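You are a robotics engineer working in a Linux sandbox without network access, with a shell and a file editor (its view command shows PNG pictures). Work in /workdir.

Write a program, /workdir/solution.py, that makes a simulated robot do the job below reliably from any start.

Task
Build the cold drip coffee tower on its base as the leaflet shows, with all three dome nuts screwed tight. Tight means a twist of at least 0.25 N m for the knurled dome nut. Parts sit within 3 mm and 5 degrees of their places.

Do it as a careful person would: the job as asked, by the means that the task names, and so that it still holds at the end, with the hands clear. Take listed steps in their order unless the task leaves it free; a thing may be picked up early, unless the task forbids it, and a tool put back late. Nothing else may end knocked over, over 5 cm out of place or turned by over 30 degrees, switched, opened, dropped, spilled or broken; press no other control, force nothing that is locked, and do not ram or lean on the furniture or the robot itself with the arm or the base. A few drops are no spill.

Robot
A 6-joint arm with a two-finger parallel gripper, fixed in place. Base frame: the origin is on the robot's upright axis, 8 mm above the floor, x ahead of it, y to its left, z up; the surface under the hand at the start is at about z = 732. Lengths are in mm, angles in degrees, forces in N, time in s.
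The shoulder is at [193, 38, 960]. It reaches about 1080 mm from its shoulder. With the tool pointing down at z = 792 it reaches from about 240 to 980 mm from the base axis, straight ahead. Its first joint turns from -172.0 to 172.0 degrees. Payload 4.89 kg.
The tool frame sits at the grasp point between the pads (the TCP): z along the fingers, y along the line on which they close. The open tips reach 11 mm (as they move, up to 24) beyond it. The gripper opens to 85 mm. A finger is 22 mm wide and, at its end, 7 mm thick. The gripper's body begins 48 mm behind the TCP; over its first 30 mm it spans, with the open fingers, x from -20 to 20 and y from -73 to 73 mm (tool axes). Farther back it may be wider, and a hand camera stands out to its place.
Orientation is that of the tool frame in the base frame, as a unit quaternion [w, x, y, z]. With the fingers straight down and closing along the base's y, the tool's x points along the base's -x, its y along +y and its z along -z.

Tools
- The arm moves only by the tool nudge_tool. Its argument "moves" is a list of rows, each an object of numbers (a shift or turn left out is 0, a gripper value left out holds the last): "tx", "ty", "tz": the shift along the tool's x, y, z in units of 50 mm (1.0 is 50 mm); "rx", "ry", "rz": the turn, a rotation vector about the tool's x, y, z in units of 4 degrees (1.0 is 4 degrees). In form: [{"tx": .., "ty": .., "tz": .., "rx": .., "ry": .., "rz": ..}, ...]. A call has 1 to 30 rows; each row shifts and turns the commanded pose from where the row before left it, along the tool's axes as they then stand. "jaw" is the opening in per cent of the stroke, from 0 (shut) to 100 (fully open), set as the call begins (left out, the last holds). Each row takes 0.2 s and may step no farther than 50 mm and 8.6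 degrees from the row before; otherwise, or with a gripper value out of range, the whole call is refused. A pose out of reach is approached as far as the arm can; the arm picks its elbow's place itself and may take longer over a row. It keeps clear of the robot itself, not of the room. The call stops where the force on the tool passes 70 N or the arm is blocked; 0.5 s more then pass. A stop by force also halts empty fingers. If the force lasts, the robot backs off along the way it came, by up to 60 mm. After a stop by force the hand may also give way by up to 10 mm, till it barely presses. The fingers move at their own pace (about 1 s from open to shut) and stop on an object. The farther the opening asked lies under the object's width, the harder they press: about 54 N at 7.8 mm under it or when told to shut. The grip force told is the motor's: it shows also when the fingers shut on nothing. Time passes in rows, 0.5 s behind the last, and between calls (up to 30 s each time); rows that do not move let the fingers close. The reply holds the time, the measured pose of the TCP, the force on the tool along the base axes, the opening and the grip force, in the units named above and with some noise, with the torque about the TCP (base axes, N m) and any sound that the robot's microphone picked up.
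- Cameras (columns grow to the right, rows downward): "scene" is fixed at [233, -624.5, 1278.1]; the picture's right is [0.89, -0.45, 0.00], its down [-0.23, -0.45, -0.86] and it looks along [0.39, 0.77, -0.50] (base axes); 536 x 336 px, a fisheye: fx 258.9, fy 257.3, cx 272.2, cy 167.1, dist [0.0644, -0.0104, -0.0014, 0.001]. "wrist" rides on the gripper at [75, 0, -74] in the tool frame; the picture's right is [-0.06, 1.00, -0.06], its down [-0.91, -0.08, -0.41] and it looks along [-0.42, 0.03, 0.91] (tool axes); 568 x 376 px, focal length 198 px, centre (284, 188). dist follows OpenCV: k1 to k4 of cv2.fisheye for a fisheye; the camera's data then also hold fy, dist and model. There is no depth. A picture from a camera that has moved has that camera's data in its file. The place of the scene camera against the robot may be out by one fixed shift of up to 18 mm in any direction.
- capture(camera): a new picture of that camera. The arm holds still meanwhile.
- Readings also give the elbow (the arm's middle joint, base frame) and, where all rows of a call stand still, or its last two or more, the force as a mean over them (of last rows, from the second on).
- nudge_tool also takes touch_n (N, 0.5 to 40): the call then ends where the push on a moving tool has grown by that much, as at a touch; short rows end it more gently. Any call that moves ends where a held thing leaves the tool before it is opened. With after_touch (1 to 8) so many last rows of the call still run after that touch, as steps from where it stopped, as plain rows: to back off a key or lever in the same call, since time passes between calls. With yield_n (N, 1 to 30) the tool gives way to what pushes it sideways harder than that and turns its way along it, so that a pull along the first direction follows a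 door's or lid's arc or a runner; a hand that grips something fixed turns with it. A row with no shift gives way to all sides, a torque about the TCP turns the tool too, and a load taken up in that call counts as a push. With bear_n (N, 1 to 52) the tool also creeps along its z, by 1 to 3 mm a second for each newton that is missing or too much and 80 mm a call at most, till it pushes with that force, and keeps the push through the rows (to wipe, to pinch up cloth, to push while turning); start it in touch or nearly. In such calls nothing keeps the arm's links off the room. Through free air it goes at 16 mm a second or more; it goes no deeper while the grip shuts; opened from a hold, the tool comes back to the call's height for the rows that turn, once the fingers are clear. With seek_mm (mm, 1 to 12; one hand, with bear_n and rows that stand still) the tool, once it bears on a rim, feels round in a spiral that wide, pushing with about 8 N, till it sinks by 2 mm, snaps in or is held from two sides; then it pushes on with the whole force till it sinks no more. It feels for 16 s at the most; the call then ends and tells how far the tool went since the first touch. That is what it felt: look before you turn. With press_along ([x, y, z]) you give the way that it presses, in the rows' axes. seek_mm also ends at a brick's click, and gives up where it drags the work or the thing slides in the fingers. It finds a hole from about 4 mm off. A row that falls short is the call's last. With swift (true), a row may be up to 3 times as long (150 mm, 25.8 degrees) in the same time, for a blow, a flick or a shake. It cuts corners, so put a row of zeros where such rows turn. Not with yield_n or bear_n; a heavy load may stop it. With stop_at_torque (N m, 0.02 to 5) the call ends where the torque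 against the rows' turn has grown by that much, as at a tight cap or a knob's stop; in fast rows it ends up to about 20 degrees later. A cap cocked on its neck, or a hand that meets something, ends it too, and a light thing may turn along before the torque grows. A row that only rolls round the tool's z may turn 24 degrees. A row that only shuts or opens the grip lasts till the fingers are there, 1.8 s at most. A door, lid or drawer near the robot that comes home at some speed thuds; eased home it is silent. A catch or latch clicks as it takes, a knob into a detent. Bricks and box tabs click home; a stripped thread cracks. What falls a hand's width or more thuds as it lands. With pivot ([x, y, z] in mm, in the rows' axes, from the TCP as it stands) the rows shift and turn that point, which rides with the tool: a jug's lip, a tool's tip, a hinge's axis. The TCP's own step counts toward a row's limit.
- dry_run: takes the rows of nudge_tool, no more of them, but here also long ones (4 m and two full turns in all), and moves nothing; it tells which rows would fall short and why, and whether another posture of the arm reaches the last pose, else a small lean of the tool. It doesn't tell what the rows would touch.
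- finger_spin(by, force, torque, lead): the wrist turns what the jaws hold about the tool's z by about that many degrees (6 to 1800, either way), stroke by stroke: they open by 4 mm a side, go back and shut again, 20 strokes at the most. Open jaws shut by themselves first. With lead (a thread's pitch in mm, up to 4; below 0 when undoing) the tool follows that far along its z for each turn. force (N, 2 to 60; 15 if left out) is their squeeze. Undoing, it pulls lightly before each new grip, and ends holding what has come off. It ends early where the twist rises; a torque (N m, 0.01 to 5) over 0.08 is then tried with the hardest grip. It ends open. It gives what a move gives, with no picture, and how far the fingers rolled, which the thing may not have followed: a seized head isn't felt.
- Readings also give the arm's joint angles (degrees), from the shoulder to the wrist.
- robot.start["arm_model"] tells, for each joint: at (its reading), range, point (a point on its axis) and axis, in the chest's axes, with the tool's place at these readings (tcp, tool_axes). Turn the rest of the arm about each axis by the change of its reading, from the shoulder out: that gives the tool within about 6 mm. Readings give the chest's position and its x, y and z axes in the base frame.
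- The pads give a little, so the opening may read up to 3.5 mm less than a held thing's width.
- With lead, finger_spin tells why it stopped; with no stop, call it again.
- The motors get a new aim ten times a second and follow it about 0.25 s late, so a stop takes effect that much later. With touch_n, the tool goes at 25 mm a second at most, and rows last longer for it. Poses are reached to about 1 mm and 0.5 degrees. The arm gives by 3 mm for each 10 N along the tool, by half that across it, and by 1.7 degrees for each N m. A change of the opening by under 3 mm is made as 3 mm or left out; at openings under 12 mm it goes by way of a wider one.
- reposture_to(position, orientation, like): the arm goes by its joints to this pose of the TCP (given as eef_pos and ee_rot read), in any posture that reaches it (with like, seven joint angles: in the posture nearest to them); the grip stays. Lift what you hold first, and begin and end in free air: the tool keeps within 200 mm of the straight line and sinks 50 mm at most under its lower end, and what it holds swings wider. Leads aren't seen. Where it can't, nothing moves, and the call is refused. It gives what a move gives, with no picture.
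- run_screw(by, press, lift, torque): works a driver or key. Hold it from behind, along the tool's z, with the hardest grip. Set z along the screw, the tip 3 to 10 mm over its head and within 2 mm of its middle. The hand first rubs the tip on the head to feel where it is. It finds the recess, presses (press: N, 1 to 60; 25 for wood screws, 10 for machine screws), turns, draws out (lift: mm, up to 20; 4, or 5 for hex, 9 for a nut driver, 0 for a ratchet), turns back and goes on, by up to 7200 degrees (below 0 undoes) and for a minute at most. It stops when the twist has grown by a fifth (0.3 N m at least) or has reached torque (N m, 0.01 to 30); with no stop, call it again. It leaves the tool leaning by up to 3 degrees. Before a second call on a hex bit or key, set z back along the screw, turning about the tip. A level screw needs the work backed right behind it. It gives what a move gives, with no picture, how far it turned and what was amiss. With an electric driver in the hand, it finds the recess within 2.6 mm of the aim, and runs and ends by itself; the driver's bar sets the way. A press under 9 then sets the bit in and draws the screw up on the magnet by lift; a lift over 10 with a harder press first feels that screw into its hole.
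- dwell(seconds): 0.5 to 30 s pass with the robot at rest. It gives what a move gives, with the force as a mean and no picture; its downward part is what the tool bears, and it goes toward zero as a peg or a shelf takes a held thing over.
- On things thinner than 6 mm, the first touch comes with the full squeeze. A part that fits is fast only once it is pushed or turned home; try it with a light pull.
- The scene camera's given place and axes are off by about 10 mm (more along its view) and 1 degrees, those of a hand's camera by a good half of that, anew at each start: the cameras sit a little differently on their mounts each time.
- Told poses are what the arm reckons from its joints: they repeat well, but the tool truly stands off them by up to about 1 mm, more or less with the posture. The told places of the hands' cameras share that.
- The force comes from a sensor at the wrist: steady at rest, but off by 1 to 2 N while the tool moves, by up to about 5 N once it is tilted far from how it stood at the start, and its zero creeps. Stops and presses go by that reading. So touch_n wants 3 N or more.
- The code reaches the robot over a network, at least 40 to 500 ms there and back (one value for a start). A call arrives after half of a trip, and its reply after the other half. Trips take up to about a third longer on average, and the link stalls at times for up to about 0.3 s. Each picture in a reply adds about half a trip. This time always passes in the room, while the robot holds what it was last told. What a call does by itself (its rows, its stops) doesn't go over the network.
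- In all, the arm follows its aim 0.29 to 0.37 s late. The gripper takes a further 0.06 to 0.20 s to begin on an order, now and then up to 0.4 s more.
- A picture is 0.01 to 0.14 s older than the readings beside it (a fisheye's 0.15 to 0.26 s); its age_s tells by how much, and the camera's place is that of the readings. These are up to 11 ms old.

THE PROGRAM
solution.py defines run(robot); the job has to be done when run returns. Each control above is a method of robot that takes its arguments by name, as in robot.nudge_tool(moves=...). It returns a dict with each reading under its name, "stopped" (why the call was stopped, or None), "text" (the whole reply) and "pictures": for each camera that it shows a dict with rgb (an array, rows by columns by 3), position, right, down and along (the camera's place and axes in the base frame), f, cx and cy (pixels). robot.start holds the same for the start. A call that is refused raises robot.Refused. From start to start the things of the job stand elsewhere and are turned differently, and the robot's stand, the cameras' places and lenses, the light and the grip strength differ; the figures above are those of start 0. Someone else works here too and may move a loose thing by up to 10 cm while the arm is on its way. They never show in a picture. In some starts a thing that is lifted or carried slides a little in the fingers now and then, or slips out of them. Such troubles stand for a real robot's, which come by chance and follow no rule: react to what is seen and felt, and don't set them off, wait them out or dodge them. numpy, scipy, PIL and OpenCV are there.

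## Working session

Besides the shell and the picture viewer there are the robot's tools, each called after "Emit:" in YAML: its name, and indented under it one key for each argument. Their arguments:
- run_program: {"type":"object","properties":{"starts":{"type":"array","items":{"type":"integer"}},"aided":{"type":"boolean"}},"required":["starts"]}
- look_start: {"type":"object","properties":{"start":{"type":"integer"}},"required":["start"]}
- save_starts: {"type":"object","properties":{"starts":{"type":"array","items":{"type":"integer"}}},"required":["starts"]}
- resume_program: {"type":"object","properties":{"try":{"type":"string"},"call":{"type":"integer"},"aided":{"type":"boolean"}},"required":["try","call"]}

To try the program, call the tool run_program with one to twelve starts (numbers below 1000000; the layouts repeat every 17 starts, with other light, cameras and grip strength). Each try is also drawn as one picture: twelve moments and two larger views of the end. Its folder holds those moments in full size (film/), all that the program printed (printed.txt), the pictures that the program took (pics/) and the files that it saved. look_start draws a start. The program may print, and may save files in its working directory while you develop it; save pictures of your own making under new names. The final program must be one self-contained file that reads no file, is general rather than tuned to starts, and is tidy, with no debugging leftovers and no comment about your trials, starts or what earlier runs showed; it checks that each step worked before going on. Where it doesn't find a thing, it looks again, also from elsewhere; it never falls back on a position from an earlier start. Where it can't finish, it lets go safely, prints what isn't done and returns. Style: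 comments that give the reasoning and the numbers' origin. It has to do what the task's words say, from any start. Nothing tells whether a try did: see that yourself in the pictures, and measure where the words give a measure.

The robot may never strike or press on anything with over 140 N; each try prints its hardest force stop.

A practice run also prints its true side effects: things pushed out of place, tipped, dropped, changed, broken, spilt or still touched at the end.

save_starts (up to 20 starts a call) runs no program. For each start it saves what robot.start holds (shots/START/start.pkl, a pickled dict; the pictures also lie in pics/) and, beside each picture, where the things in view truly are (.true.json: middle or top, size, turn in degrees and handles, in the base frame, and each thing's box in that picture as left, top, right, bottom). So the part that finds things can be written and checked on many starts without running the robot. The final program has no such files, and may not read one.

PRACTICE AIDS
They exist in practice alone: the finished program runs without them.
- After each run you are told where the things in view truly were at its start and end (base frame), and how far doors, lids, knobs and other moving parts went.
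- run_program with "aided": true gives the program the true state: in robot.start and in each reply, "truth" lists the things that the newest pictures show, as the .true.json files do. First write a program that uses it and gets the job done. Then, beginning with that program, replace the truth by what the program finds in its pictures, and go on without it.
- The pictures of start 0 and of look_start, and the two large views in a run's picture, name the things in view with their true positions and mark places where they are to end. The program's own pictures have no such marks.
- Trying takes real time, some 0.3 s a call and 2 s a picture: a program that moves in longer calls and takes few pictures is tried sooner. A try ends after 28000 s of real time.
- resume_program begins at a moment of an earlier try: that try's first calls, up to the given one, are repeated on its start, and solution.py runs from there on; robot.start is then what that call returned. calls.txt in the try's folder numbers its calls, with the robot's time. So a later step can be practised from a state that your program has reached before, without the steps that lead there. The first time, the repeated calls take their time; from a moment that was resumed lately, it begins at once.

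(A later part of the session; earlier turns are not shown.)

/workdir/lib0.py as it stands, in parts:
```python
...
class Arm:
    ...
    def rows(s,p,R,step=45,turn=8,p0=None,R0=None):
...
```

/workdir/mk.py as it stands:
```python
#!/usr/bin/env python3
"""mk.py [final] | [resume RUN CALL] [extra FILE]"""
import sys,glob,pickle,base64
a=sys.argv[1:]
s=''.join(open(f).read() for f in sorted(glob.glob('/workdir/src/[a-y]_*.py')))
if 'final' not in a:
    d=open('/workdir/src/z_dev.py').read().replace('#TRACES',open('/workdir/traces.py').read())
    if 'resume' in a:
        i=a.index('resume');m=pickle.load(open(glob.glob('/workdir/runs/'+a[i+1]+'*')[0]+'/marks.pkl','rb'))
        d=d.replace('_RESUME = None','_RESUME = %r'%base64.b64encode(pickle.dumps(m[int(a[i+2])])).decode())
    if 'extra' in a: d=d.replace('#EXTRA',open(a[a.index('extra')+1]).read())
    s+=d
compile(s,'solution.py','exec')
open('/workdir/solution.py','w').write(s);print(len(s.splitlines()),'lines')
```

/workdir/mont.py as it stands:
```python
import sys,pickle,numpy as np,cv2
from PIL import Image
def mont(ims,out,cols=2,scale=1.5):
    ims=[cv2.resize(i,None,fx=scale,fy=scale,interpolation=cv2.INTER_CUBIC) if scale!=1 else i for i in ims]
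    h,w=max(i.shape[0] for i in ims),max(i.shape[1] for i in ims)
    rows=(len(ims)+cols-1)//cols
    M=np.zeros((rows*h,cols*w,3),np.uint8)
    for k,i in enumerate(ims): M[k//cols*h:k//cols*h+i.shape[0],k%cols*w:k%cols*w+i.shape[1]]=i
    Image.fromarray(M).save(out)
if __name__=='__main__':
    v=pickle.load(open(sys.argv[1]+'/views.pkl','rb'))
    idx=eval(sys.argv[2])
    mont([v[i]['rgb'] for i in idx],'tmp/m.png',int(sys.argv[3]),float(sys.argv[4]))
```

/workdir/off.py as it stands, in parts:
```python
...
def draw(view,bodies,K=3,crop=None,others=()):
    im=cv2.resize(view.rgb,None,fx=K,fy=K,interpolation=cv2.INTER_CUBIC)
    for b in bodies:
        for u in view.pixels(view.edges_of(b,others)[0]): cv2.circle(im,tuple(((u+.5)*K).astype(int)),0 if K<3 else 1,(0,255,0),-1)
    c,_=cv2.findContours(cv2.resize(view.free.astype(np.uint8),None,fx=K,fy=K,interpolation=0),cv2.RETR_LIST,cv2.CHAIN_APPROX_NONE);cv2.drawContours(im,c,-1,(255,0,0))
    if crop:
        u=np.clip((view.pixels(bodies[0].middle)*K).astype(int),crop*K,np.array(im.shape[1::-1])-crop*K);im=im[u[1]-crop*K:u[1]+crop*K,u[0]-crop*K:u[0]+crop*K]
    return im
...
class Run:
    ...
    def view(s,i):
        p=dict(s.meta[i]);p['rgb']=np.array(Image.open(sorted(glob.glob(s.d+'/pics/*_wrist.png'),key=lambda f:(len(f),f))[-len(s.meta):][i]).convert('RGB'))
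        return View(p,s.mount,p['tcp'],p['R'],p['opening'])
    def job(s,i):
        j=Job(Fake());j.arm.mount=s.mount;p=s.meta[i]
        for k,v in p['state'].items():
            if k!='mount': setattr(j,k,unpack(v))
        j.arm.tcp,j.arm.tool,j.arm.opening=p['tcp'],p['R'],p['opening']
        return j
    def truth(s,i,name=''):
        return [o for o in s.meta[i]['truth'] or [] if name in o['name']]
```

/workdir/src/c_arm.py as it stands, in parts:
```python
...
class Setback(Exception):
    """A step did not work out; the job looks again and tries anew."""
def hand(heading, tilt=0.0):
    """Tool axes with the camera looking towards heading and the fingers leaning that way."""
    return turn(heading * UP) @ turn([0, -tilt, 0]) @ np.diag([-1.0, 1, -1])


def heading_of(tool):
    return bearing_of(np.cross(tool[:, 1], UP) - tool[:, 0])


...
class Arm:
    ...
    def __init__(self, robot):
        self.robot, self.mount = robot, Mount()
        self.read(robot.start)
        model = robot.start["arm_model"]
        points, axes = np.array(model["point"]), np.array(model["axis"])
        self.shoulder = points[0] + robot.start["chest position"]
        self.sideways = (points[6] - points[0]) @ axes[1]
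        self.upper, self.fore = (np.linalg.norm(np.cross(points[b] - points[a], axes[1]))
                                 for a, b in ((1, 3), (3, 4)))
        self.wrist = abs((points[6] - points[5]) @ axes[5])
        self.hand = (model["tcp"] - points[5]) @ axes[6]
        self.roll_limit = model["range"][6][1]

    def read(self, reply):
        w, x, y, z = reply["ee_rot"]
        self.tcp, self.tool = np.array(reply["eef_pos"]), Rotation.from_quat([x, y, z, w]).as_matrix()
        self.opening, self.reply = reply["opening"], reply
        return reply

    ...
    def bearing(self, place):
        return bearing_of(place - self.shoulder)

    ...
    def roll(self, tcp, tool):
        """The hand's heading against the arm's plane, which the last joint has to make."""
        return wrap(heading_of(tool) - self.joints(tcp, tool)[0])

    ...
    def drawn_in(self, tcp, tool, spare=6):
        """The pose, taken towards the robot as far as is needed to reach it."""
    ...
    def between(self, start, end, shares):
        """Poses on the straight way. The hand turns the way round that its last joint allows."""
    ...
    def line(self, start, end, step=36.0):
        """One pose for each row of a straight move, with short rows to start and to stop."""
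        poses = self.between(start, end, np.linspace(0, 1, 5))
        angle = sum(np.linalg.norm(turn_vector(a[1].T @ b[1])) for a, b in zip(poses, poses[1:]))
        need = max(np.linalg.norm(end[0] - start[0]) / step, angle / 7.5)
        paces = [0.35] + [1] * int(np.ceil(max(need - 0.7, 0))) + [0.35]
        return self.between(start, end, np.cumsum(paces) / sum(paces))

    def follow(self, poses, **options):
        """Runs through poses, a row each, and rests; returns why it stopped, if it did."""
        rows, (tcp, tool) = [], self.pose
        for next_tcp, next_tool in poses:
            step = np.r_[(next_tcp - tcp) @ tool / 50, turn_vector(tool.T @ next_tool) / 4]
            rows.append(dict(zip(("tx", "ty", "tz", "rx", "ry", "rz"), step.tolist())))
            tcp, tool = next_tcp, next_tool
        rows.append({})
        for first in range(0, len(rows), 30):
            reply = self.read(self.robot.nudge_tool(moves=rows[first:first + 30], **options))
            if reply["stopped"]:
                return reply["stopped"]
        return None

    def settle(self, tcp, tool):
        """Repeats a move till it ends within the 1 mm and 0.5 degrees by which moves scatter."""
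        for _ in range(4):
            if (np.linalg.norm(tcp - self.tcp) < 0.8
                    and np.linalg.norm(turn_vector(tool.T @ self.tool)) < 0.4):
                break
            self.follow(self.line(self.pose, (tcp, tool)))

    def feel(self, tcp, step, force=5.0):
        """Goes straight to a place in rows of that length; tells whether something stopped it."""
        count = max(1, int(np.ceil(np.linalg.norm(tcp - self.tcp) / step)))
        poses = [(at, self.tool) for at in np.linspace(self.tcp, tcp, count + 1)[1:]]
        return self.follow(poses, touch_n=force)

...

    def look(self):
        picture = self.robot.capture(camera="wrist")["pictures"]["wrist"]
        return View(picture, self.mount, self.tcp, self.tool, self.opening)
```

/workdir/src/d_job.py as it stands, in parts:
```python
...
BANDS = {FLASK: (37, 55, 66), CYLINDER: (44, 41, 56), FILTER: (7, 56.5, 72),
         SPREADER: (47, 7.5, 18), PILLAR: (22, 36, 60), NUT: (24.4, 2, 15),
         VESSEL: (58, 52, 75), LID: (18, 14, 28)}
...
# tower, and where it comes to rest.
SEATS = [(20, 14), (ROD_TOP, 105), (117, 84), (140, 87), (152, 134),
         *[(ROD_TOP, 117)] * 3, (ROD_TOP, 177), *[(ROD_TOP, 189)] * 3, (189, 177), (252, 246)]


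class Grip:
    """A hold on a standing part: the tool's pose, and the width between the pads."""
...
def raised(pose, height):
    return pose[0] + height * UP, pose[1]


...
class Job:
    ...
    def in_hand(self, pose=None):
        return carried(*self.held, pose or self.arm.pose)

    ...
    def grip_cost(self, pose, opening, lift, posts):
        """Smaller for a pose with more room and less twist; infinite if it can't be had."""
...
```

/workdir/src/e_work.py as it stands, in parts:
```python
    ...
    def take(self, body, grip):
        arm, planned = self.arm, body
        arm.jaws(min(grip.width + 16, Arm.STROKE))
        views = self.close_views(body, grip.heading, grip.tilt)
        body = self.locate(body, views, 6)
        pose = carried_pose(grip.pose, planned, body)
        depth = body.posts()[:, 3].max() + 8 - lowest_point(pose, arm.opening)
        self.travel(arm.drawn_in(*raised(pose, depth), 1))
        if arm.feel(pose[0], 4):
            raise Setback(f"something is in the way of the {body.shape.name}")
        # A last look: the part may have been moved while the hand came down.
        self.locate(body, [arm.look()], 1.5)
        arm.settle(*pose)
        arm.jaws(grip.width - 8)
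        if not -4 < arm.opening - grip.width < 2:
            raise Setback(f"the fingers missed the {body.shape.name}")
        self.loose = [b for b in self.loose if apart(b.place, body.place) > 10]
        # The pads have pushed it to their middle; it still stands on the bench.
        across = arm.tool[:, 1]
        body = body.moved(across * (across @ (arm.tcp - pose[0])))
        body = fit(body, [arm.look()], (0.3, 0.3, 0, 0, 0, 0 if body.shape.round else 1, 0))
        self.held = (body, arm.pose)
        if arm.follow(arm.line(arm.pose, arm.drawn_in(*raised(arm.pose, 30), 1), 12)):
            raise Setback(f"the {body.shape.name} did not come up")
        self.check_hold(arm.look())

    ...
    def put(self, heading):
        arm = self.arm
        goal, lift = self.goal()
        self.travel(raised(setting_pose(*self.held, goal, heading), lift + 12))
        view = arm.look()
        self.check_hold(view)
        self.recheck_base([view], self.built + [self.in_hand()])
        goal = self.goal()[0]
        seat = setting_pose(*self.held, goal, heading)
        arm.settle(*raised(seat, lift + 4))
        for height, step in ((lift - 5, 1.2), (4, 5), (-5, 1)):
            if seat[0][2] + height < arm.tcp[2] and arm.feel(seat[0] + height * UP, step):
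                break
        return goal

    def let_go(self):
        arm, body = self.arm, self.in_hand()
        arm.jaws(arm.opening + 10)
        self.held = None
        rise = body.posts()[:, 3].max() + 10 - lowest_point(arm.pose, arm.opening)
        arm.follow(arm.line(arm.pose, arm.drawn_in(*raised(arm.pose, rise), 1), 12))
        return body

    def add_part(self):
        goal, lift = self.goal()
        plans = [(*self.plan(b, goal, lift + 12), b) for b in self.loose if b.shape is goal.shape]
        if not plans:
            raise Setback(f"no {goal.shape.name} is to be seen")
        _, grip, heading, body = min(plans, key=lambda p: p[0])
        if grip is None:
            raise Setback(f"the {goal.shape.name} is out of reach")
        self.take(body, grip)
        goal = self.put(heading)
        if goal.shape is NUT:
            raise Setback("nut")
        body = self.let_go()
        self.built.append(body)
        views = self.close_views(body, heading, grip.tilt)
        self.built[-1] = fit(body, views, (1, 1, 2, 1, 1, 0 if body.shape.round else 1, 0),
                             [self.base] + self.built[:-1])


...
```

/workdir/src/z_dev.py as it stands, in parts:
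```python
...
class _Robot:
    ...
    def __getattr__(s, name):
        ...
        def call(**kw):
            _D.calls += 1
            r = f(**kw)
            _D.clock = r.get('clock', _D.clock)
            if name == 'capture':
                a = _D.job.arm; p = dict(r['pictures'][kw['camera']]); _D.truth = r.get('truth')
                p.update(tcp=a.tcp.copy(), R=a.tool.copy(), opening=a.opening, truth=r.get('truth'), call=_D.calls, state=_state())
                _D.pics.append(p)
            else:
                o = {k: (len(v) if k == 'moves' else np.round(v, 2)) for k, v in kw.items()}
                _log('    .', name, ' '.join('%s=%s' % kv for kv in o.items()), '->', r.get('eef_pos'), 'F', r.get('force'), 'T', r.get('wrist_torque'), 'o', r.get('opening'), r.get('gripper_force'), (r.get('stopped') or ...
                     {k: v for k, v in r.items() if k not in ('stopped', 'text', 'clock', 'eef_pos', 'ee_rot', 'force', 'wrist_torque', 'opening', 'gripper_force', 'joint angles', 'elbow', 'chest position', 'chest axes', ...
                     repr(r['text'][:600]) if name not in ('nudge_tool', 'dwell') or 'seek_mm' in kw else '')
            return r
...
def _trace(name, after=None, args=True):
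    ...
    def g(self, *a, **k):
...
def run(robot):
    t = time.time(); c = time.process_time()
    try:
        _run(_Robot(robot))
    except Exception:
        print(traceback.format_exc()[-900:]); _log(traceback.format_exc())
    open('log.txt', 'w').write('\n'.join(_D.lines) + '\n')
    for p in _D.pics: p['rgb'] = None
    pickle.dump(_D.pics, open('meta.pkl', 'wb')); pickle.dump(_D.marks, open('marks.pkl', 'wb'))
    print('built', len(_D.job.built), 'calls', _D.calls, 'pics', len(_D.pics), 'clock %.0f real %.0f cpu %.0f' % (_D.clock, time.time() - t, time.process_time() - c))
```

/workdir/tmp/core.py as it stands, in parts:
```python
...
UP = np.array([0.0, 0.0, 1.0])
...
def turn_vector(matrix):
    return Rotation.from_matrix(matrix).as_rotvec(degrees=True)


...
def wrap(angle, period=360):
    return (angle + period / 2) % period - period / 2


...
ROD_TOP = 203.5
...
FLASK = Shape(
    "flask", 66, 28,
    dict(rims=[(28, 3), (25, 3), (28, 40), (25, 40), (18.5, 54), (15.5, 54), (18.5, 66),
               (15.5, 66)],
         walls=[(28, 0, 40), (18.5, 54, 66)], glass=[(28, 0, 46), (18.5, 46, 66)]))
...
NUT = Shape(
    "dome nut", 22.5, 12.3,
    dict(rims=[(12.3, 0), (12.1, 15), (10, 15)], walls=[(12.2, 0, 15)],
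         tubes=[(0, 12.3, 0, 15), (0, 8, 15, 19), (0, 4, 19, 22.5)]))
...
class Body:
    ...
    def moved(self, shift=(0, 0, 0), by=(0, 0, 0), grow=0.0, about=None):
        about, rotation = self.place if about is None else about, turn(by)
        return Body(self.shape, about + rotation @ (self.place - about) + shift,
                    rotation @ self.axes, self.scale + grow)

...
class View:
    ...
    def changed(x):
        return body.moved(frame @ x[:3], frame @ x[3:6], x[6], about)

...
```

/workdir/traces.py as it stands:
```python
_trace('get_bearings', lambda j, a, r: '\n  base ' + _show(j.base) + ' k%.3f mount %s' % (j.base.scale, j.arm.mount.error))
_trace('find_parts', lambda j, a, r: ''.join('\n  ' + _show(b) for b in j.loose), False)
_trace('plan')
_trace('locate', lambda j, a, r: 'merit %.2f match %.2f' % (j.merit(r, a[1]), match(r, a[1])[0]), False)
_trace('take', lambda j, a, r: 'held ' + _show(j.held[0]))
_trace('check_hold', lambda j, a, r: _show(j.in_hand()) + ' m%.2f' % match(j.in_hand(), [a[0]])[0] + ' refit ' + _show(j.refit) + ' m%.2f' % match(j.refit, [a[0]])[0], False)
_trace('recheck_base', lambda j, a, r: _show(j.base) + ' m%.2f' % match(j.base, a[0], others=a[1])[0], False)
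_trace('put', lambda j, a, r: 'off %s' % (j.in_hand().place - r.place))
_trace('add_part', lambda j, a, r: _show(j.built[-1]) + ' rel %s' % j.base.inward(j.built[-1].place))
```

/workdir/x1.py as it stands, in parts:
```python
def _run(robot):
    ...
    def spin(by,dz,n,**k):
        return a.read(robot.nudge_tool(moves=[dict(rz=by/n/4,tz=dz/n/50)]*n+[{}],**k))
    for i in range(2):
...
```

Emit:
resume_program:
  try: "011_start1"
  call: 299
  aided: true

```text
start 1: the program ran to its end; ended at 811 s after 53 calls; force stops 0; side effects: tower nut2 is still touched; picture: runs/012_start1/film.png
truly, at the start (base frame, mm): drip flask middle [735.0, -324.0, 773.0], turned 99.0 degrees; tower shelf middle [1001.0, 81.0, 747.0], turned 101.0 degrees; tower shelf middle [866.0, 122.0, 747.0], turned -134.0 degrees; coffee cylinder middle [652.0, -120.0, 769.0], turned -114.0 degrees; ceramic filter middle [550.0, -234.0, 777.0], turned 8.0 degrees; drip spreader middle [754.0, 52.0, 750.0], turned 68.0 degrees; tower pillar middle [830.0, 252.0, 771.0], turned 177.0 degrees; tower pillar middle [705.0, 41.0, 771.0], turned 158.0 degrees; tower pillar middle [796.0, -256.0, 771.0], turned 174.0 degrees; water vessel middle [602.0, -199.0, 778.0], turned -107.0 degrees; tower lid middle [509.0, -184.0, 755.0], turned 158.0 degrees; knurled dome nut middle [587.0, -53.0, 752.0], turned -12.0 degrees; knurled dome nut middle [513.0, -127.0, 752.0], turned -69.0 degrees; knurled dome nut middle [739.0, 158.0, 752.0], turned -9.0 degrees; filter cup middle [575.0, -388.0, 765.0], turned -134.0 degrees; tasting glass middle [659.0, -403.0, 778.0], turned -133.0 degrees
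truly, at the end (base frame, mm): drip flask middle [823.0, -115.0, 787.0], turned 163.0 degrees; tower shelf middle [809.0, -108.0, 919.0], turned 68.0 degrees; tower shelf middle [826.0, -130.0, 850.0], turned -172.0 degrees; coffee cylinder middle [824.0, -114.0, 850.0], turned -124.0 degrees; ceramic filter middle [824.0, -114.0, 861.0], turned -17.0 degrees; drip spreader middle [825.0, -114.0, 880.0], turned 43.0 degrees; tower pillar middle [873.0, -75.0, 885.0], turned 148.0 degrees; tower pillar middle [764.0, -91.0, 885.0], turned 133.0 degrees; tower pillar middle [832.0, -178.0, 885.0], turned 171.0 degrees; water vessel middle [602.0, -199.0, 778.0], turned -107.0 degrees; tower lid middle [509.0, -184.0, 755.0], turned 158.0 degrees; knurled dome nut middle [587.0, -53.0, 752.0], turned -12.0 degrees; knurled dome nut middle [513.0, -127.0, 752.0], turned -69.0 degrees; knurled dome nut middle [874.0, -75.0, 936.0], turned -161.0 degrees; tower base middle [824.0, -115.0, 840.0], turned -172.0 degrees; drip tower leaflet middle [1056.0, -257.0, 870.0], turned -129.0 degrees
[0.2, -0.7, 0.2] [0.11, 0.08, 0.02] 23.7 48.7 None 729.2 [873.6, -71.4, 953.7]
[0.3, -0.2, 2.7] [0.08, 0.07, 0.03] 23.7 48.9 None 731.6 [873.3, -71.2, 953.2]
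[1.1, -0.6, 0.0] [0.09, 0.13, 0.04] 23.7 44.0 None 747.6 [873.4, -71.4, 952.4]
[0.6, -0.4, 2.6] [-0.14, 0.05, 0.02] 23.7 43.9 None 749.9 [873.6, -71.3, 951.9]
[(' nut', [873.0, -71.0, 936.0], -64.0, 0), ('base', [829.0, -117.0, 840.0], -163.0, 0)]
27:0.01 24:0.02 21:0.01 18:0.01 15:0.04 12:0.01 9:0.02 6:0.01 3:-0.01 0:0.01 -3:0.03 -6:0.01 -9:0.03 -12:0.06 -15:0.02 -18:0.05 -21:0.05 -24:0.05 -27:0.04 -30:0.06 -33:0.08 -36:0.10 -39:0.15 -42:0.12 -45:0.24 -48:0.29 -51:0.37 -53:0.42 -56:0.48 -59:0.52 [5.4, -3.7, -0.1]
[(' nut', [874.0, -74.0, 936.0], -150.0, 0), ('base', [828.0, -119.0, 840.0], -166.0, 0)]
-62:0.66 [5.2, -3.3, 7.8] -65:0.73 [4.5, -3.0, 8.5] -68:0.29 [-1.7, -2.7, 10.2] -71:0.19 [-0.5, -4.4, 8.7]
[(' nut', [874.0, -75.0, 936.0], -161.0, 0), ('base', [824.0, -115.0, 840.0], -172.0, 0)]
built 9 calls 53 pics 3 clock 811 real 307 cpu 0
```

```bash
cd /workdir && cut -c1-150 runs/012_start1/log.txt | sed 's/nudge_tool//' | head -48
```

```text
[c1 p-1 t723]     .  moves=21 -> [873.1, -70.9, 955.0] F [0.6, -0.7, 0.0] T [0.12, 0.11, -0.03] o 34.9 0.1   
[c2 p-1 t725]     .  moves=3 -> [873.2, -70.8, 954.2] F [0.5, -0.6, 0.1] T [0.1, 0.1, -0.03] o 34.9 0.0   
[c3 p-1 t727]     .  moves=4 jaw=23.5 -> [873.5, -70.9, 954.1] F [1.2, -0.6, 0.6] T [-0.07, 0.19, 0.0] o 23.7 49.5   
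[c4 p-1 t729]     .  moves=8 stop_at_torque=0.15 -> [873.6, -71.4, 953.7] F [0.2, -0.7, 0.2] T [0.11, 0.08, 0.02] o 23.7 48.7   
[c5 p-1 t732]     .  moves=8 stop_at_torque=0.15 -> [873.3, -71.2, 953.2] F [0.3, -0.2, 2.7] T [0.08, 0.07, 0.03] o 23.7 48.9   
[c6 p-1 t733]     .  moves=4 jaw=37.6 -> [873.4, -71.0, 952.8] F [0.3, -0.8, 0.1] T [0.12, 0.07, -0.02] o 32.8 0.4   
[c7 p-1 t740]     .  moves=30 -> [873.4, -71.4, 952.4] F [0.5, -0.6, 0.0] T [0.13, 0.08, 0.01] o 32.3 0.0   
[c8 p-1 t743]     .  moves=11 -> [873.6, -71.4, 952.6] F [0.2, -0.8, 0.0] T [0.14, 0.02, -0.02] o 32.8 0.3   
[c9 p-1 t745]     .  moves=4 jaw=23.5 -> [873.7, -71.3, 952.7] F [0.0, -0.7, 0.2] T [0.13, -0.01, -0.01] o 23.7 44.0   
[c10 p-1 t748]     .  moves=8 stop_at_torque=0.15 -> [873.4, -71.4, 952.4] F [1.1, -0.6, 0.0] T [0.09, 0.13, 0.04] o 23.7 44.0   
[c11 p-1 t750]     .  moves=8 stop_at_torque=0.15 -> [873.6, -71.3, 951.9] F [0.6, -0.4, 2.6] T [-0.14, 0.05, 0.02] o 23.7 43.9   
[c12 p-1 t752]     .  moves=4 jaw=37.6 -> [873.4, -71.3, 951.0] F [0.7, -0.6, -0.2] T [0.1, 0.09, 0.01] o 32.3 0.1   
[c13 p-1 t758]     .  moves=28 -> [873.5, -71.2, 951.0] F [0.3, -0.6, -0.4] T [0.09, 0.03, -0.01] o 32.3 0.4   
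[c14 p-1 t760]     .  moves=3 -> [873.4, -71.3, 952.1] F [0.6, -0.5, 0.1] T [0.1, 0.1, -0.01] o 32.3 0.1   
[c15 p-1 t762]     .  moves=5 jaw=16.45 -> [872.7, -71.7, 952.3] F [1.0, -0.6, 0.0] T [0.07, 0.13, -0.05] o 23.2 90.0   
[c17 p0 t764]     .  moves=3 -> [872.7, -71.7, 952.3] F [0.8, -0.7, -0.1] T [0.14, 0.13, 0.01] o 23.2 90.0   
[c18 p0 t765]     .  moves=3 -> [872.6, -71.6, 952.3] F [0.6, -0.5, -0.2] T [0.11, 0.11, 0.02] o 23.2 90.1   
[c19 p0 t767]     .  moves=3 -> [872.6, -71.6, 952.3] F [0.3, -0.8, -0.3] T [0.15, 0.06, 0.01] o 23.2 89.8   
[c20 p0 t768]     .  moves=3 -> [872.6, -71.5, 952.3] F [0.8, -0.6, -0.2] T [0.11, 0.1, 0.01] o 23.2 89.9   
[c21 p0 t769]     .  moves=3 -> [872.6, -71.5, 952.3] F [-0.1, -0.6, 0.0] T [0.11, 0.04, 0.04] o 23.2 90.0   
[c22 p0 t771]     .  moves=3 -> [872.6, -71.4, 952.2] F [0.3, -0.5, 0.1] T [0.08, 0.07, 0.01] o 23.2 89.9   
[c23 p0 t772]     .  moves=3 -> [872.6, -71.4, 952.2] F [0.8, -0.2, -0.1] T [0.07, 0.1, 0.02] o 23.2 90.1   
[c24 p0 t774]     .  moves=3 -> [872.6, -71.3, 952.2] F [0.8, -0.2, 0.2] T [0.05, 0.12, 0.01] o 23.2 90.1   
[c25 p0 t775]     .  moves=3 -> [872.6, -71.3, 952.2] F [0.6, -0.6, 0.4] T [0.08, 0.09, -0.01] o 23.2 90.2   
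[c26 p0 t776]     .  moves=3 -> [872.6, -71.2, 952.2] F [0.5, -0.8, 0.0] T [0.15, 0.1, 0.01] o 23.2 90.0   
[c27 p0 t778]     .  moves=3 -> [872.6, -71.2, 952.2] F [0.4, -0.3, 0.4] T [0.06, 0.1, 0.03] o 23.2 90.4   
[c28 p0 t779]     .  moves=3 -> [872.5, -71.1, 952.1] F [0.4, -0.7, 0.2] T [0.12, 0.08, 0.01] o 23.2 90.2   
[c29 p0 t780]     .  moves=3 -> [872.5, -71.1, 952.1] F [0.6, -0.4, -0.2] T [0.09, 0.11, 0.03] o 23.2 89.9   
[c30 p0 t782]     .  moves=3 -> [872.5, -71.0, 952.0] F [0.2, -0.4, 0.4] T [0.09, 0.04, 0.06] o 23.2 89.6   
[c31 p0 t783]     .  moves=3 -> [872.5, -71.0, 952.0] F [0.5, -0.3, 0.2] T [0.11, 0.11, 0.02] o 23.2 89.7   
[c32 p0 t785]     .  moves=3 -> [872.5, -70.9, 952.0] F [-0.4, 2.2, -0.2] T [0.14, 0.05, 0.05] o 23.2 90.4   
[c33 p0 t786]     .  moves=3 -> [872.5, -70.9, 952.0] F [-0.3, 2.0, -0.2] T [0.12, 0.1, 0.05] o 23.2 89.7   
[c34 p0 t787]     .  moves=3 -> [872.7, -70.9, 952.0] F [-0.1, 2.9, 0.0] T [-0.22, 0.07, 0.05] o 23.2 90.0   
[c35 p0 t789]     .  moves=3 -> [873.0, -71.0, 952.0] F [0.6, 2.7, 0.0] T [-0.21, 0.12, 0.04] o 23.2 90.0   
[c36 p0 t790]     .  moves=3 -> [873.3, -71.2, 952.0] F [0.2, 2.8, -0.1] T [-0.19, 0.07, 0.06] o 23.2 90.0   
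[c37 p0 t792]     .  moves=3 -> [873.4, -71.1, 952.0] F [0.0, 0.4, 0.2] T [-0.2, 0.04, 0.08] o 23.2 90.2   
[c38 p0 t793]     .  moves=3 -> [873.4, -71.1, 952.0] F [1.8, 0.7, 0.5] T [-0.31, 0.33, 0.1] o 23.2 89.6   
[c39 p0 t794]     .  moves=3 -> [873.4, -71.2, 952.0] F [4.0, 0.8, 0.6] T [-0.2, 0.2, 0.15] o 23.2 89.9   
[c40 p0 t796]     .  moves=3 -> [873.4, -71.2, 952.0] F [3.0, 0.9, 0.3] T [-0.2, 0.3, 0.12] o 23.2 89.9   
[c41 p0 t797]     .  moves=3 -> [873.5, -71.1, 951.9] F [2.4, 1.3, -0.4] T [-0.15, 0.06, 0.24] o 23.2 89.6   
[c42 p0 t798]     .  moves=3 -> [873.6, -71.3, 951.9] F [2.8, 0.6, 0.3] T [-0.22, 0.04, 0.29] o 23.2 89.5   
[c43 p0 t800]     .  moves=3 -> [873.6, -72.1, 951.9] F [6.3, -1.6, -0.3] T [0.02, 0.13, 0.37] o 23.2 89.5   
[c44 p0 t801]     .  moves=3 -> [873.6, -72.1, 951.9] F [5.3, -1.2, -0.2] T [-0.19, 0.09, 0.42] o 23.2 89.3   
[c45 p0 t803]     .  moves=3 -> [874.0, -73.4, 952.1] F [6.0, -3.1, -0.2] T [-0.15, 0.08, 0.48] o 23.2 88.7   
[c46 p0 t804]     .  moves=3 -> [873.9, -73.3, 952.1] F [5.4, -3.7, -0.1] T [-0.25, 0.08, 0.52] o 22.8 88.6   
[c48 p1 t805]     .  moves=2 -> [874.0, -73.7, 952.1] F [5.4, -3.5, 8.0] T [-0.12, 0.19, 0.39] o 22.8 88.6   
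[c49 p1 t807]     .  moves=3 -> [874.0, -73.9, 952.0] F [5.2, -3.3, 7.8] T [-0.06, 0.13, 0.66] o 22.8 89.4   
[c50 p1 t808]     .  moves=3 -> [874.0, -73.9, 952.0] F [4.5, -3.0, 8.5] T [-0.08, 0.09, 0.73] o 22.8 89.0   
```

```bash
cd /workdir && grep -h -o "stopped in row.*" runs/009_start1/log.txt | head -1 | cut -c1-300; python3 - <<'E'
s=open('src/c_arm.py').read()
old=s[s.index("    def follow(self"):s.index("    def settle(self")]
new='''    def follow(self, poses, opening=None, **options):
        """Sets the jaws, runs through poses, a row each, and rests; returns why it stopped, if so."""
        rows, (tcp, tool) = [], self.aim
        if opening is not None:
            options["jaw"] = float(np.clip(100 * opening / self.STROKE, 0, 100))
            rows += [{}, {}]
        for next_tcp, next_tool in poses:
            step = np.r_[(next_tcp - tcp) @ tool / 50, turn_vector(tool.T @ next_tool) / 4]
            rows.append(dict(zip(("tx", "ty", "tz", "rx", "ry", "rz"), step.tolist())))
            tcp, tool = next_tcp, next_tool
        rows.append({})
        for first in range(0, len(rows), 30):
            reply = self.read(self.robot.nudge_tool(moves=rows[first:first + 30], **options))
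            if reply["stopped"]:
                self.aim = self.pose
                return reply["stopped"]
        # Rows count from the commanded pose, which is not told. The joints stick by half a
        # millimetre either way, so it is taken to lie between what was asked and what is read.
        self.aim = self.between((tcp, tool), self.pose, [0.5])[0]
        return None

    def go(self, pose, step=30.0, **options):
        return self.follow(self.line(self.aim, pose, step), **options)

'''
s=s.replace(old,new)
s=s.replace("            self.follow(self.line(self.pose, (tcp, tool)))","            self.go((tcp, tool))")
old=s[s.index("    def feel(self"):s.index("    def look(self")]
new='''    def feel(self, pose, step, force=5.0):
        """Goes straight to a pose in rows of that length; tells what stopped it, if anything."""
        count = 1 + int(np.linalg.norm(pose[0] - self.tcp) / step)
        return self.follow(self.between(self.aim, pose, np.arange(1, count + 1) / count), touch_n=force)

    def jaws(self, opening):
        self.follow([], opening)

'''
s=s.replace(old,new)
s=s.replace('''        self.read(robot.start)
''','''        self.read(robot.start)
        self.aim = self.pose
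''')
s=s.replace("np.linalg.norm(tcp - self.tcp) < 0.8","np.linalg.norm(tcp - self.tcp) < 0.7")
open('src/c_arm.py','w').write(s)

s=open('src/e_work.py').read()
s=s.replace("arm.feel(pose[0], 4)","arm.feel(pose, 4)").replace("arm.feel(seat[0] + height * UP, step)","arm.feel(raised(seat, height), step)")
s=s.replace("arm.follow(arm.line(arm.pose, arm.drawn_in(*raised(arm.pose, 30), 1), 12))","arm.go(arm.drawn_in(*raised(arm.pose, 30), 1), 12)")
s=s.replace("arm.follow(arm.line(arm.pose, arm.drawn_in(*raised(arm.pose, rise), 1), 12))","arm.go(arm.drawn_in(*raised(arm.pose, rise), 1), 12)")
s=s.replace('''            raise Setback("nut")
''','''            self.screw_down(goal)
''')
s=s.replace('''    def add_part(self):''','''    # ---- the nuts ----

    def turning_arc(self, nut):
        """The tilt that leaves the widest free arc about a nut: (tilt, first and last heading).
        Far rods are beyond the reach of an upright hand."""
        posts, arcs = self.posts(), []
        headings = self.arm.bearing(nut.place) + np.arange(140, -161, -5)
        for tilt in (0, 15, 25, 32, 38):
            grips = [Grip(nut, BANDS[NUT], heading, tilt) for heading in headings]
            for free, run in itertools.groupby(
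                    grips, lambda g: self.grip_cost(g.pose, g.width + 8, 10, posts) < 20):
                arc = [grip.heading for grip in run]
                if free and len(arc) > 4:
                    arcs.append((arc[0] - arc[-1] - tilt, tilt, arc[0], arc[-1]))
        if not arcs:
            raise Setback("there is no room to turn the nut")
        return max(arcs)[1:]

    def swing(self, nut, tilt, heading, opening, pace, **options):
        """Sets the jaws and swings the hand about the nut's axis, to hold it at that heading."""
        arm = self.arm
        start = heading + arm.roll(*arm.aim) - arm.roll(*Grip(nut, BANDS[NUT], heading, tilt).pose)
        start += wrap(heading_of(arm.aim[1]) - start)
        offset = arm.aim[0] - Grip(nut, BANDS[NUT], start, tilt).tcp
        count = 1 + int(abs(heading - start) / pace)
        poses = []
        for share in np.arange(1, count + 1) / count:
            grip = Grip(nut, BANDS[NUT], start + share * (heading - start), tilt)
            poses.append((grip.tcp + (1 - share) * offset, grip.tool))
        stopped = arm.follow(poses, opening, swift=pace > 8, **options)
        return stopped, start - heading - wrap(heading_of(arm.tool) - heading - 170) - 170

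    def screw_down(self, seated):
        """Runs the held nut, which stands on its stud, down to the shelf and tightens it."""
        arm, width = self.arm, BANDS[NUT][0] * seated.scale
        tilt, first, last = self.turning_arc(seated)
        height = self.in_hand().place[2] - seated.place[2]
        pace = 7.5 if tilt else 22
        self.held = None
        arm.jaws(width + 8)
        heading = np.clip(first + wrap(heading_of(arm.tool) - first + 150) - 150, last, first)
        grip = Grip(seated.moved(height * UP), BANDS[NUT], heading, tilt)
        for pose in (raised(arm.pose, 25), raised(grip.pose, 25)):
            arm.go(arm.drawn_in(*pose, 1), 12)
        arm.feel(grip.pose, 4)
        for _ in range(int(12 * 360 / (first - last))):
            self.swing(seated.moved(height * UP), tilt, first, width + 8, pace)
            height = max(height - PITCH * (first - last) / 360, 0)
            stopped, turned = self.swing(seated.moved(height * UP), tilt, last, width - 4,
                                         pace if height > 0.8 else 7.5, stop_at_torque=0.15)
            if stopped:
                break
        self.tighten(seated, tilt, first, last)
        self.held = (seated, arm.pose)

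    def tighten(self, nut, tilt, first, last):
        arm, width = self.arm, BANDS[NUT][0] * nut.scale
        heading = min(first, (first + last) / 2 + 25)
        self.swing(nut, tilt, heading, width + 8, 7.5)
        zero = arm.reply["wrist_torque"][2]
        arm.jaws(0)
        for _ in range(20):
            heading -= 3
            self.swing(nut.moved(-1.5 * UP), tilt, heading, None, 3.1)
            if arm.reply["wrist_torque"][2] - zero > 0.38:
                break
        self.swing(nut.moved(1.5 * UP), tilt, heading + 1, None, 3.1)

    def add_part(self):''')
open('src/e_work.py','w').write(s)
s=open('src/d_job.py').read()
s=s.replace('''SEATS = [(20, 14), (ROD_TOP, 105), (117, 84), (140, 87), (152, 134),
         *[(ROD_TOP, 117)] * 3, (ROD_TOP, 177), *[(ROD_TOP, 189)] * 3, (189, 177), (252, 246)]
''','''SEATS = [(20, 14), (ROD_TOP, 105.7), (117.7, 84), (140, 87), (160, 134),
         *[(ROD_TOP, 117.7)] * 3, (ROD_TOP, 177.7), *[(ROD_TOP, 189.7)] * 3, (189.7, 177.7),
         (252.7, 246.7)]
PITCH = 1.25  # the rods are M8
''')
open('src/d_job.py','w').write(s)
E
cat >> traces.py <<'E'
_trace('turning_arc')
_trace('tighten')
E
./mk.py
```

```text
stopped in row 5: the force on the tool changed by as much as was asked; the commanded pose now lies on the row's line, as far along as the tool got {"joints allow a turn about the tool's z of": [240.0, -100.0], 'stopped in row 5': "the force on the tool changed by as much as was asked; the commande
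1391 lines
```

Emit:
run_program:
  starts: [13,4,8,2]
  aided: true

```text
start 13: the program ran to its end; ended at 122 s after 54 calls; force stops 0; side effects: the hand isn't clear of tower flask; picture: runs/013_start13/film.png
truly, at the start (base frame, mm): drip flask middle [588.0, -459.0, 775.0], turned -102.0 degrees; tower shelf middle [868.0, -161.0, 748.0], turned 13.0 degrees; tower shelf middle [793.0, -2.0, 748.0], turned -146.0 degrees; coffee cylinder middle [613.0, -155.0, 770.0], turned -36.0 degrees; ceramic filter middle [459.0, -433.0, 779.0], turned 180.0 degrees; drip spreader middle [367.0, -252.0, 751.0], turned -107.0 degrees; tower pillar middle [601.0, -335.0, 772.0], turned 3.0 degrees; tower pillar middle [395.0, -382.0, 772.0], turned -125.0 degrees; tower pillar middle [670.0, -110.0, 772.0], turned 11.0 degrees; water vessel middle [504.0, -505.0, 779.0], turned 11.0 degrees; tower lid middle [527.0, -356.0, 756.0], turned 136.0 degrees; knurled dome nut middle [631.0, -87.0, 753.0], turned 71.0 degrees; knurled dome nut middle [486.0, -314.0, 753.0], turned -104.0 degrees; knurled dome nut middle [554.0, -233.0, 753.0], turned -10.0 degrees
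truly, at the end (base frame, mm): drip flask middle [588.0, -458.0, 775.0], turned -99.0 degrees; tower shelf middle [868.0, -161.0, 748.0], turned 13.0 degrees; tower shelf middle [793.0, -2.0, 748.0], turned -146.0 degrees; coffee cylinder middle [613.0, -155.0, 770.0], turned -36.0 degrees; ceramic filter middle [459.0, -433.0, 779.0], turned 180.0 degrees; drip spreader middle [367.0, -252.0, 751.0], turned -107.0 degrees; tower pillar middle [601.0, -335.0, 772.0], turned 3.0 degrees; tower pillar middle [395.0, -382.0, 772.0], turned -125.0 degrees; tower pillar middle [670.0, -110.0, 772.0], turned 11.0 degrees; water vessel middle [504.0, -505.0, 779.0], turned 11.0 degrees; tower lid middle [527.0, -356.0, 756.0], turned 136.0 degrees; knurled dome nut middle [631.0, -87.0, 753.0], turned 71.0 degrees; drip tower leaflet middle [808.0, -541.0, 882.0], turned -147.0 degrees; tower base middle [714.0, -281.0, 844.0], turned -122.0 degrees; filter cup middle [352.0, -438.0, 767.0], turned -145.0 degrees; tasting glass middle [343.0, -526.0, 781.0], turned 164.0 degrees
Not done: the flask did not come up
built 0 calls 54 pics 25 clock 122 real 138 cpu 29

start 4: the program ran to its end; ended at 599 s after 294 calls; force stops 0; side effects: the hand isn't clear of tower nut0; picture: runs/013_start4/film.png
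truly, at the start (base frame, mm): drip flask middle [838.0, -167.0, 767.0], turned -100.0 degrees; tower shelf middle [1014.0, 215.0, 739.0], turned -135.0 degrees; tower shelf middle [836.0, 292.0, 739.0], turned -3.0 degrees; coffee cylinder middle [906.0, -193.0, 761.0], turned -160.0 degrees; ceramic filter middle [815.0, 148.0, 771.0], turned 116.0 degrees; drip spreader middle [768.0, -224.0, 742.0], turned 49.0 degrees; tower pillar middle [788.0, -50.0, 764.0], turned -140.0 degrees; tower pillar middle [672.0, -96.0, 764.0], turned -173.0 degrees; tower pillar middle [624.0, -49.0, 764.0], turned 121.0 degrees; water vessel middle [731.0, 29.0, 771.0], turned -44.0 degrees; tower lid middle [637.0, -191.0, 747.0], turned -79.0 degrees; knurled dome nut middle [752.0, 155.0, 744.0], turned -108.0 degrees; knurled dome nut middle [817.0, 82.0, 744.0], turned 78.0 degrees; knurled dome nut middle [588.0, -67.0, 744.0], turned 7.0 degrees; filter lid middle [517.0, -185.0, 748.0], turned -81.0 degrees; filter cup middle [621.0, -323.0, 760.0], turned -174.0 degrees
truly, at the end (base frame, mm): drip flask middle [963.0, 25.0, 781.0], turned -137.0 degrees; tower shelf middle [973.0, 13.0, 920.0], turned -139.0 degrees; tower shelf middle [968.0, 41.0, 847.0], turned -19.0 degrees; coffee cylinder middle [963.0, 26.0, 847.0], turned -136.0 degrees; ceramic filter middle [962.0, 26.0, 859.0], turned 109.0 degrees; drip spreader middle [962.0, 26.0, 878.0], turned 78.0 degrees; tower pillar middle [1007.0, -25.0, 884.0], turned -134.0 degrees; tower pillar middle [984.0, 88.0, 884.0], turned -167.0 degrees; tower pillar middle [897.0, 12.0, 884.0], turned 121.0 degrees; water vessel middle [731.0, 29.0, 771.0], turned -44.0 degrees; tower lid middle [637.0, -191.0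, 747.0], turned -79.0 degrees; knurled dome nut middle [1007.0, -25.0, 945.0], turned -120.0 degrees; knurled dome nut middle [817.0, 82.0, 744.0], turned 78.0 degrees; knurled dome nut middle [588.0, -67.0, 744.0], turned 7.0 degrees; tower base middle [963.0, 25.0, 837.0], turned -139.0 degrees; drip tower leaflet middle [1175.0, -38.0, 860.0], turned -116.0 degrees
 {k: (len(v) if k == 'moves' else np.round(v, 2)) for k, v in kw.items()}
                                         ~~~~~~~~^^^^^^
    return _wrapfunc(a, 'round', decimals=decimals, out=out)
    return _wrapit(obj, method, *args, **kwds)
    result = getattr(arr, method)(*args, **kwds)
numpy._core._exceptions._UFuncOutputCastingError: Cannot cast ufunc 'multiply' output from dtype('float64') to dtype('bool') with casting rule 'same_kind'

built 9 calls 294 pics 99 clock 599 real 617 cpu 34

start 8: the program ran to its end; ended at 586 s after 292 calls; force stops 0; side effects: the hand isn't clear of tower shelf0; picture: runs/013_start8/film.png
truly, at the start (base frame, mm): drip flask middle [528.0, -751.0, 775.0], turned -147.0 degrees; tower shelf middle [774.0, -431.0, 747.0], turned 115.0 degrees; tower shelf middle [669.0, -309.0, 747.0], turned -127.0 degrees; coffee cylinder middle [303.0, -497.0, 770.0], turned -178.0 degrees; ceramic filter middle [402.0, -380.0, 779.0], turned -150.0 degrees; drip spreader middle [386.0, -633.0, 750.0], turned -149.0 degrees; tower pillar middle [853.0, -313.0, 772.0], turned -25.0 degrees; tower pillar middle [463.0, -574.0, 772.0], turned 41.0 degrees; tower pillar middle [339.0, -422.0, 772.0], turned -68.0 degrees; water vessel middle [506.0, -654.0, 779.0], turned 136.0 degrees; tower lid middle [308.0, -618.0, 755.0], turned -65.0 degrees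; knurled dome nut middle [495.0, -285.0, 752.0], turned 56.0 degrees; knurled dome nut middle [501.0, -404.0, 752.0], turned -65.0 degrees; knurled dome nut middle [434.0, -417.0, 752.0], turned -144.0 degrees; thumb nut middle [807.0, -145.0, 748.0], turned -106.0 degrees; black grading screen middle [855.0, -226.0, 754.0], turned -127.0 degrees
truly, at the end (base frame, mm): drip flask middle [614.0, -537.0, 789.0], turned -137.0 degrees; tower shelf middle [619.0, -522.0, 932.0], turned -18.0 degrees; tower shelf middle [626.0, -550.0, 857.0], turned -138.0 degrees; coffee cylinder middle [615.0, -538.0, 857.0], turned -162.0 degrees; ceramic filter middle [614.0, -538.0, 869.0], turned -151.0 degrees; drip spreader middle [614.0, -538.0, 889.0], turned -135.0 degrees; tower pillar middle [660.0, -589.0, 894.0], turned -48.0 degrees; tower pillar middle [547.0, -552.0, 894.0], turned 35.0 degrees; tower pillar middle [635.0, -473.0, 894.0], turned -51.0 degrees; water vessel middle [506.0, -654.0, 779.0], turned 136.0 degrees; tower lid middle [308.0, -618.0, 755.0], turned -65.0 degrees; knurled dome nut middle [660.0, -589.0, 958.0], turned -67.0 degrees; knurled dome nut middle [434.0, -417.0, 752.0], turned -144.0 degrees; tower base middle [615.0, -538.0, 846.0], turned -138.0 degrees; drip tower leaflet middle [817.0, -673.0, 875.0], turned -139.0 degrees
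 {k: (len(v) if k == 'moves' else np.round(v, 2)) for k, v in kw.items()}
                                         ~~~~~~~~^^^^^^
    return _wrapfunc(a, 'round', decimals=decimals, out=out)
    return _wrapit(obj, method, *args, **kwds)
    result = getattr(arr, method)(*args, **kwds)
numpy._core._exceptions._UFuncOutputCastingError: Cannot cast ufunc 'multiply' output from dtype('float64') to dtype('bool') with casting rule 'same_kind'

built 9 calls 292 pics 99 clock 586 real 638 cpu 37

start 2: the program ran to its end; ended at 578 s after 292 calls; force stops 0; side effects: the hand isn't clear of tower shelf0; picture: runs/013_start2/film.png
truly, at the start (base frame, mm): drip flask middle [763.0, -20.0, 776.0], turned 105.0 degrees; tower shelf middle [982.0, 7.0, 748.0], turned -163.0 degrees; tower shelf middle [852.0, 163.0, 748.0], turned 129.0 degrees; coffee cylinder middle [676.0, -285.0, 770.0], turned 157.0 degrees; ceramic filter middle [676.0, -41.0, 780.0], turned -31.0 degrees; drip spreader middle [978.0, 182.0, 751.0], turned -156.0 degrees; tower pillar middle [788.0, -218.0, 773.0], turned -158.0 degrees; tower pillar middle [764.0, 54.0, 773.0], turned -117.0 degrees; tower pillar middle [689.0, 37.0, 773.0], turned -85.0 degrees; water vessel middle [624.0, -154.0, 780.0], turned -128.0 degrees; tower lid middle [526.0, -209.0, 756.0], turned -116.0 degrees; knurled dome nut middle [776.0, -304.0, 753.0], turned -20.0 degrees; knurled dome nut middle [823.0, 20.0, 753.0], turned -21.0 degrees; knurled dome nut middle [730.0, -84.0, 753.0], turned -144.0 degrees
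truly, at the end (base frame, mm): drip flask middle [896.0, -120.0, 790.0], turned 62.0 degrees; tower shelf middle [908.0, -131.0, 931.0], turned -135.0 degrees; tower shelf middle [881.0, -123.0, 857.0], turned 105.0 degrees; coffee cylinder middle [897.0, -119.0, 857.0], turned -163.0 degrees; ceramic filter middle [897.0, -119.0, 869.0], turned -33.0 degrees; drip spreader middle [897.0, -119.0, 889.0], turned -152.0 degrees; tower pillar middle [944.0, -167.0, 894.0], turned -154.0 degrees; tower pillar middle [913.0, -53.0, 894.0], turned -127.0 degrees; tower pillar middle [831.0, -138.0, 894.0], turned -103.0 degrees; water vessel middle [624.0, -154.0, 780.0], turned -128.0 degrees; tower lid middle [526.0, -209.0, 756.0], turned -116.0 degrees; knurled dome nut middle [945.0, -167.0, 956.0], turned -11.0 degrees; knurled dome nut middle [823.0, 20.0, 753.0], turned -21.0 degrees; knurled dome nut middle [730.0, -84.0, 753.0], turned -144.0 degrees; tower base middle [896.0, -119.0, 847.0], turned -135.0 degrees; drip tower leaflet middle [1093.0, -246.0, 869.0], turned -140.0 degrees
 {k: (len(v) if k == 'moves' else np.round(v, 2)) for k, v in kw.items()}
                                         ~~~~~~~~^^^^^^
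    return _wrapfunc(a, 'round', decimals=decimals, out=out)
    return _wrapit(obj, method, *args, **kwds)
    result = getattr(arr, method)(*args, **kwds)
numpy._core._exceptions._UFuncOutputCastingError: Cannot cast ufunc 'multiply' output from dtype('float64') to dtype('bool') with casting rule 'same_kind'

built 9 calls 292 pics 99 clock 578 real 630 cpu 37
```

```bash
cd /workdir && sed -i 's/else np.round(v, 2)) for k, v/else np.round(np.asarray(v, float), 2)) for k, v/' src/z_dev.py && python3 - <<'E'
s=open('/workdir/src/z_dev.py').read()
s=s.replace("if k not in ('stopped',","if not k.startswith('stopped') and k not in ('stopped',").replace("traceback.format_exc()[-900:]","traceback.format_exc()[-200:]")
open('/workdir/src/z_dev.py','w').write(s)
E
tail -9 runs/013_start13/log.txt | cut -c1-420; cat > lg.sh <<'E'
#!/bin/bash
# lg.sh RUN FROMCALL TOCALL [width]
awk -v a=$2 -v b=$3 '{c=substr($1,3)+0} /^\[c/{on=(c>=a&&c<=b)} on' /workdir/runs/$1/log.txt | sed 's/nudge_tool //; s/    \. //; s/=> None//; s/stopped in row \([0-9]*\): the force on the tool changed.*/TOUCH \1/; s/  */ /g; s/, / /g' | cut -c1-${4:-170}
E
chmod +x lg.sh; grep recheck_base runs/013_start4/log.txt | cut -c1-130
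```

```text
[c47 p21 t113]     . nudge_tool moves=13 -> [587.8, -457.0, 851.2] F [-0.1, 0.8, 0.8] T [-0.14, -0.01, 0.01] o 53.2 0.1   
[c48 p22 t113] locate  => flask@[ 587.87 -458.13  741.67] lean0.0 err[-0.1  0.9 -0.3] tilt0 merit 0.35 match 0.35
[c49 p22 t115]     . nudge_tool moves=3 -> [587.2, -458.1, 836.1] F [0.1, 0.2, 0.4] T [-0.04, 0.03, 0.0] o 53.2 0.1   
[c50 p22 t117]     . nudge_tool moves=6 touch_n=5.0 -> [587.3, -457.6, 819.5] F [-0.1, 0.6, 0.8] T [-0.08, -0.01, 0.02] o 53.2 0.0   
[c51 p23 t117] locate  => flask@[ 587.64 -458.1   741.71] lean0.0 err[-0.4  0.9 -0.3] tilt0 merit 0.37 match 0.37
[c52 p23 t120]     . nudge_tool moves=3 jaw=33.89 -> [587.3, -457.4, 819.4] F [-0.3, 1.1, 0.8] T [-0.16, -0.03, 0.01] o 36.0 31.9   
[c54 p24 t122]     . nudge_tool moves=5 -> [587.0, -457.4, 849.5] F [1.0, 0.1, -0.2] T [-0.03, 0.17, 0.0] o 29.2 0.0 stopped in row 5: the held thing left the tool; the commanded pose is now the measured one {'stopped in row 5': 'the held thing left the tool; the commanded pose is now the measured one'} 
[c54 p24 t122] !! take Setback: the flask did not come up
[c54 p24 t122] !! add_part Setback: the flask did not come up
[c57 p26 t125] recheck_base  => None base@[962.61  25.11 732.39] lean0.0 yaw71.19 err[-0.4  0.1 -0.6] tilt0 m0.78
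[c83 p34 t177] recheck_base  => None base@[962.72  25.16 732.35] lean0.1 yaw71.34 err[-0.3  0.2 -0.7] tilt0 m0.70
[c107 p42 t224] recheck_base  => None base@[962.71  25.14 732.37] lean0.1 yaw71.28 err[-0.3  0.1 -0.6] tilt0 m0.75
[c131 p50 t272] recheck_base  => None base@[962.72  25.09 732.64] lean0.0 yaw71.26 err[-0.3  0.1 -0.4] tilt0 m0.68
[c157 p58 t323] recheck_base  => None base@[962.78  25.03 732.78] lean0.1 yaw71.24 err[-0.2  0.  -0.2] tilt0 m0.74
[c181 p66 t372] recheck_base  => None base@[962.56  25.17 732.51] lean0.0 yaw71.26 err[-0.4  0.2 -0.5] tilt0 m0.71
[c205 p74 t425] recheck_base  => None base@[962.46  25.2  732.56] lean0.0 yaw71.32 err[-0.5  0.2 -0.4] tilt0 m0.73
[c233 p82 t480] recheck_base  => None base@[962.65  25.39 732.42] lean0.0 yaw71.56 err[-0.3 -0.6 -0.6] tilt0 m0.72
[c259 p90 t528] recheck_base  => None base@[962.2   25.14 732.54] lean0.0 yaw71.38 err[-0.8 -0.9 -0.5] tilt0 m0.00
[c284 p98 t578] recheck_base  => None base@[962.8   25.32 732.42] lean0.0 yaw71.41 err[-0.2 -0.7 -0.6] tilt0 m0.00
```

```bash
cd /workdir && for s in 4 8 2; do grep "jaw=" runs/013_start$s/log.txt | sed 's/.* o //' | awk '$2>3{printf "%s/%s ",$1,$2}'; echo; done; python3 - <<'E'
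from off import *
r=Run('013_start13');j=r.job(24)
b=[b for b in r.job(23).loose if b.shape is FLASK][0]
print(r.truth(23,'flask'),r.truth(24,'flask'))
mont([draw(r.view(i),[b],4,90) for i in (23,24)],'tmp/m.png',2,1)
E
```

```text
36.5/46.9 15.6/47.9 44.9/69.1 6.7/81.0 46.8/53.7 20.9/46.7 22.1/61.4 21.6/48.3 16.3/59.6 24.7/68.7 
37.1/41.7 16.0/43.4 45.1/46.1 7.2/53.3 48.3/42.0 21.1/31.3 22.4/42.1 21.1/31.9 16.0/43.9 24.8/52.2 
37.9/21.4 16.0/25.3 44.8/24.0 7.1/30.8 48.4/27.2 21.6/24.0 22.4/24.2 21.1/18.4 15.5/20.2 25.6/30.3 
[{'name': 'drip flask', 'centre': [588.0, -459.0, 775.0], 'size': [56.0, 56.0, 66.0], 'yaw': -102.0, 'tilt': 0, 'foot_top_z': [742.0, 808.0]}] [{'name': 'drip flask', 'centre': [588.0, -459.0, 775.0], 'size': [56.0, 56.0, 66.0], 'yaw': -102.0, 'tilt': 0, 'foot_top_z': [742.0, 808.0]}]
```

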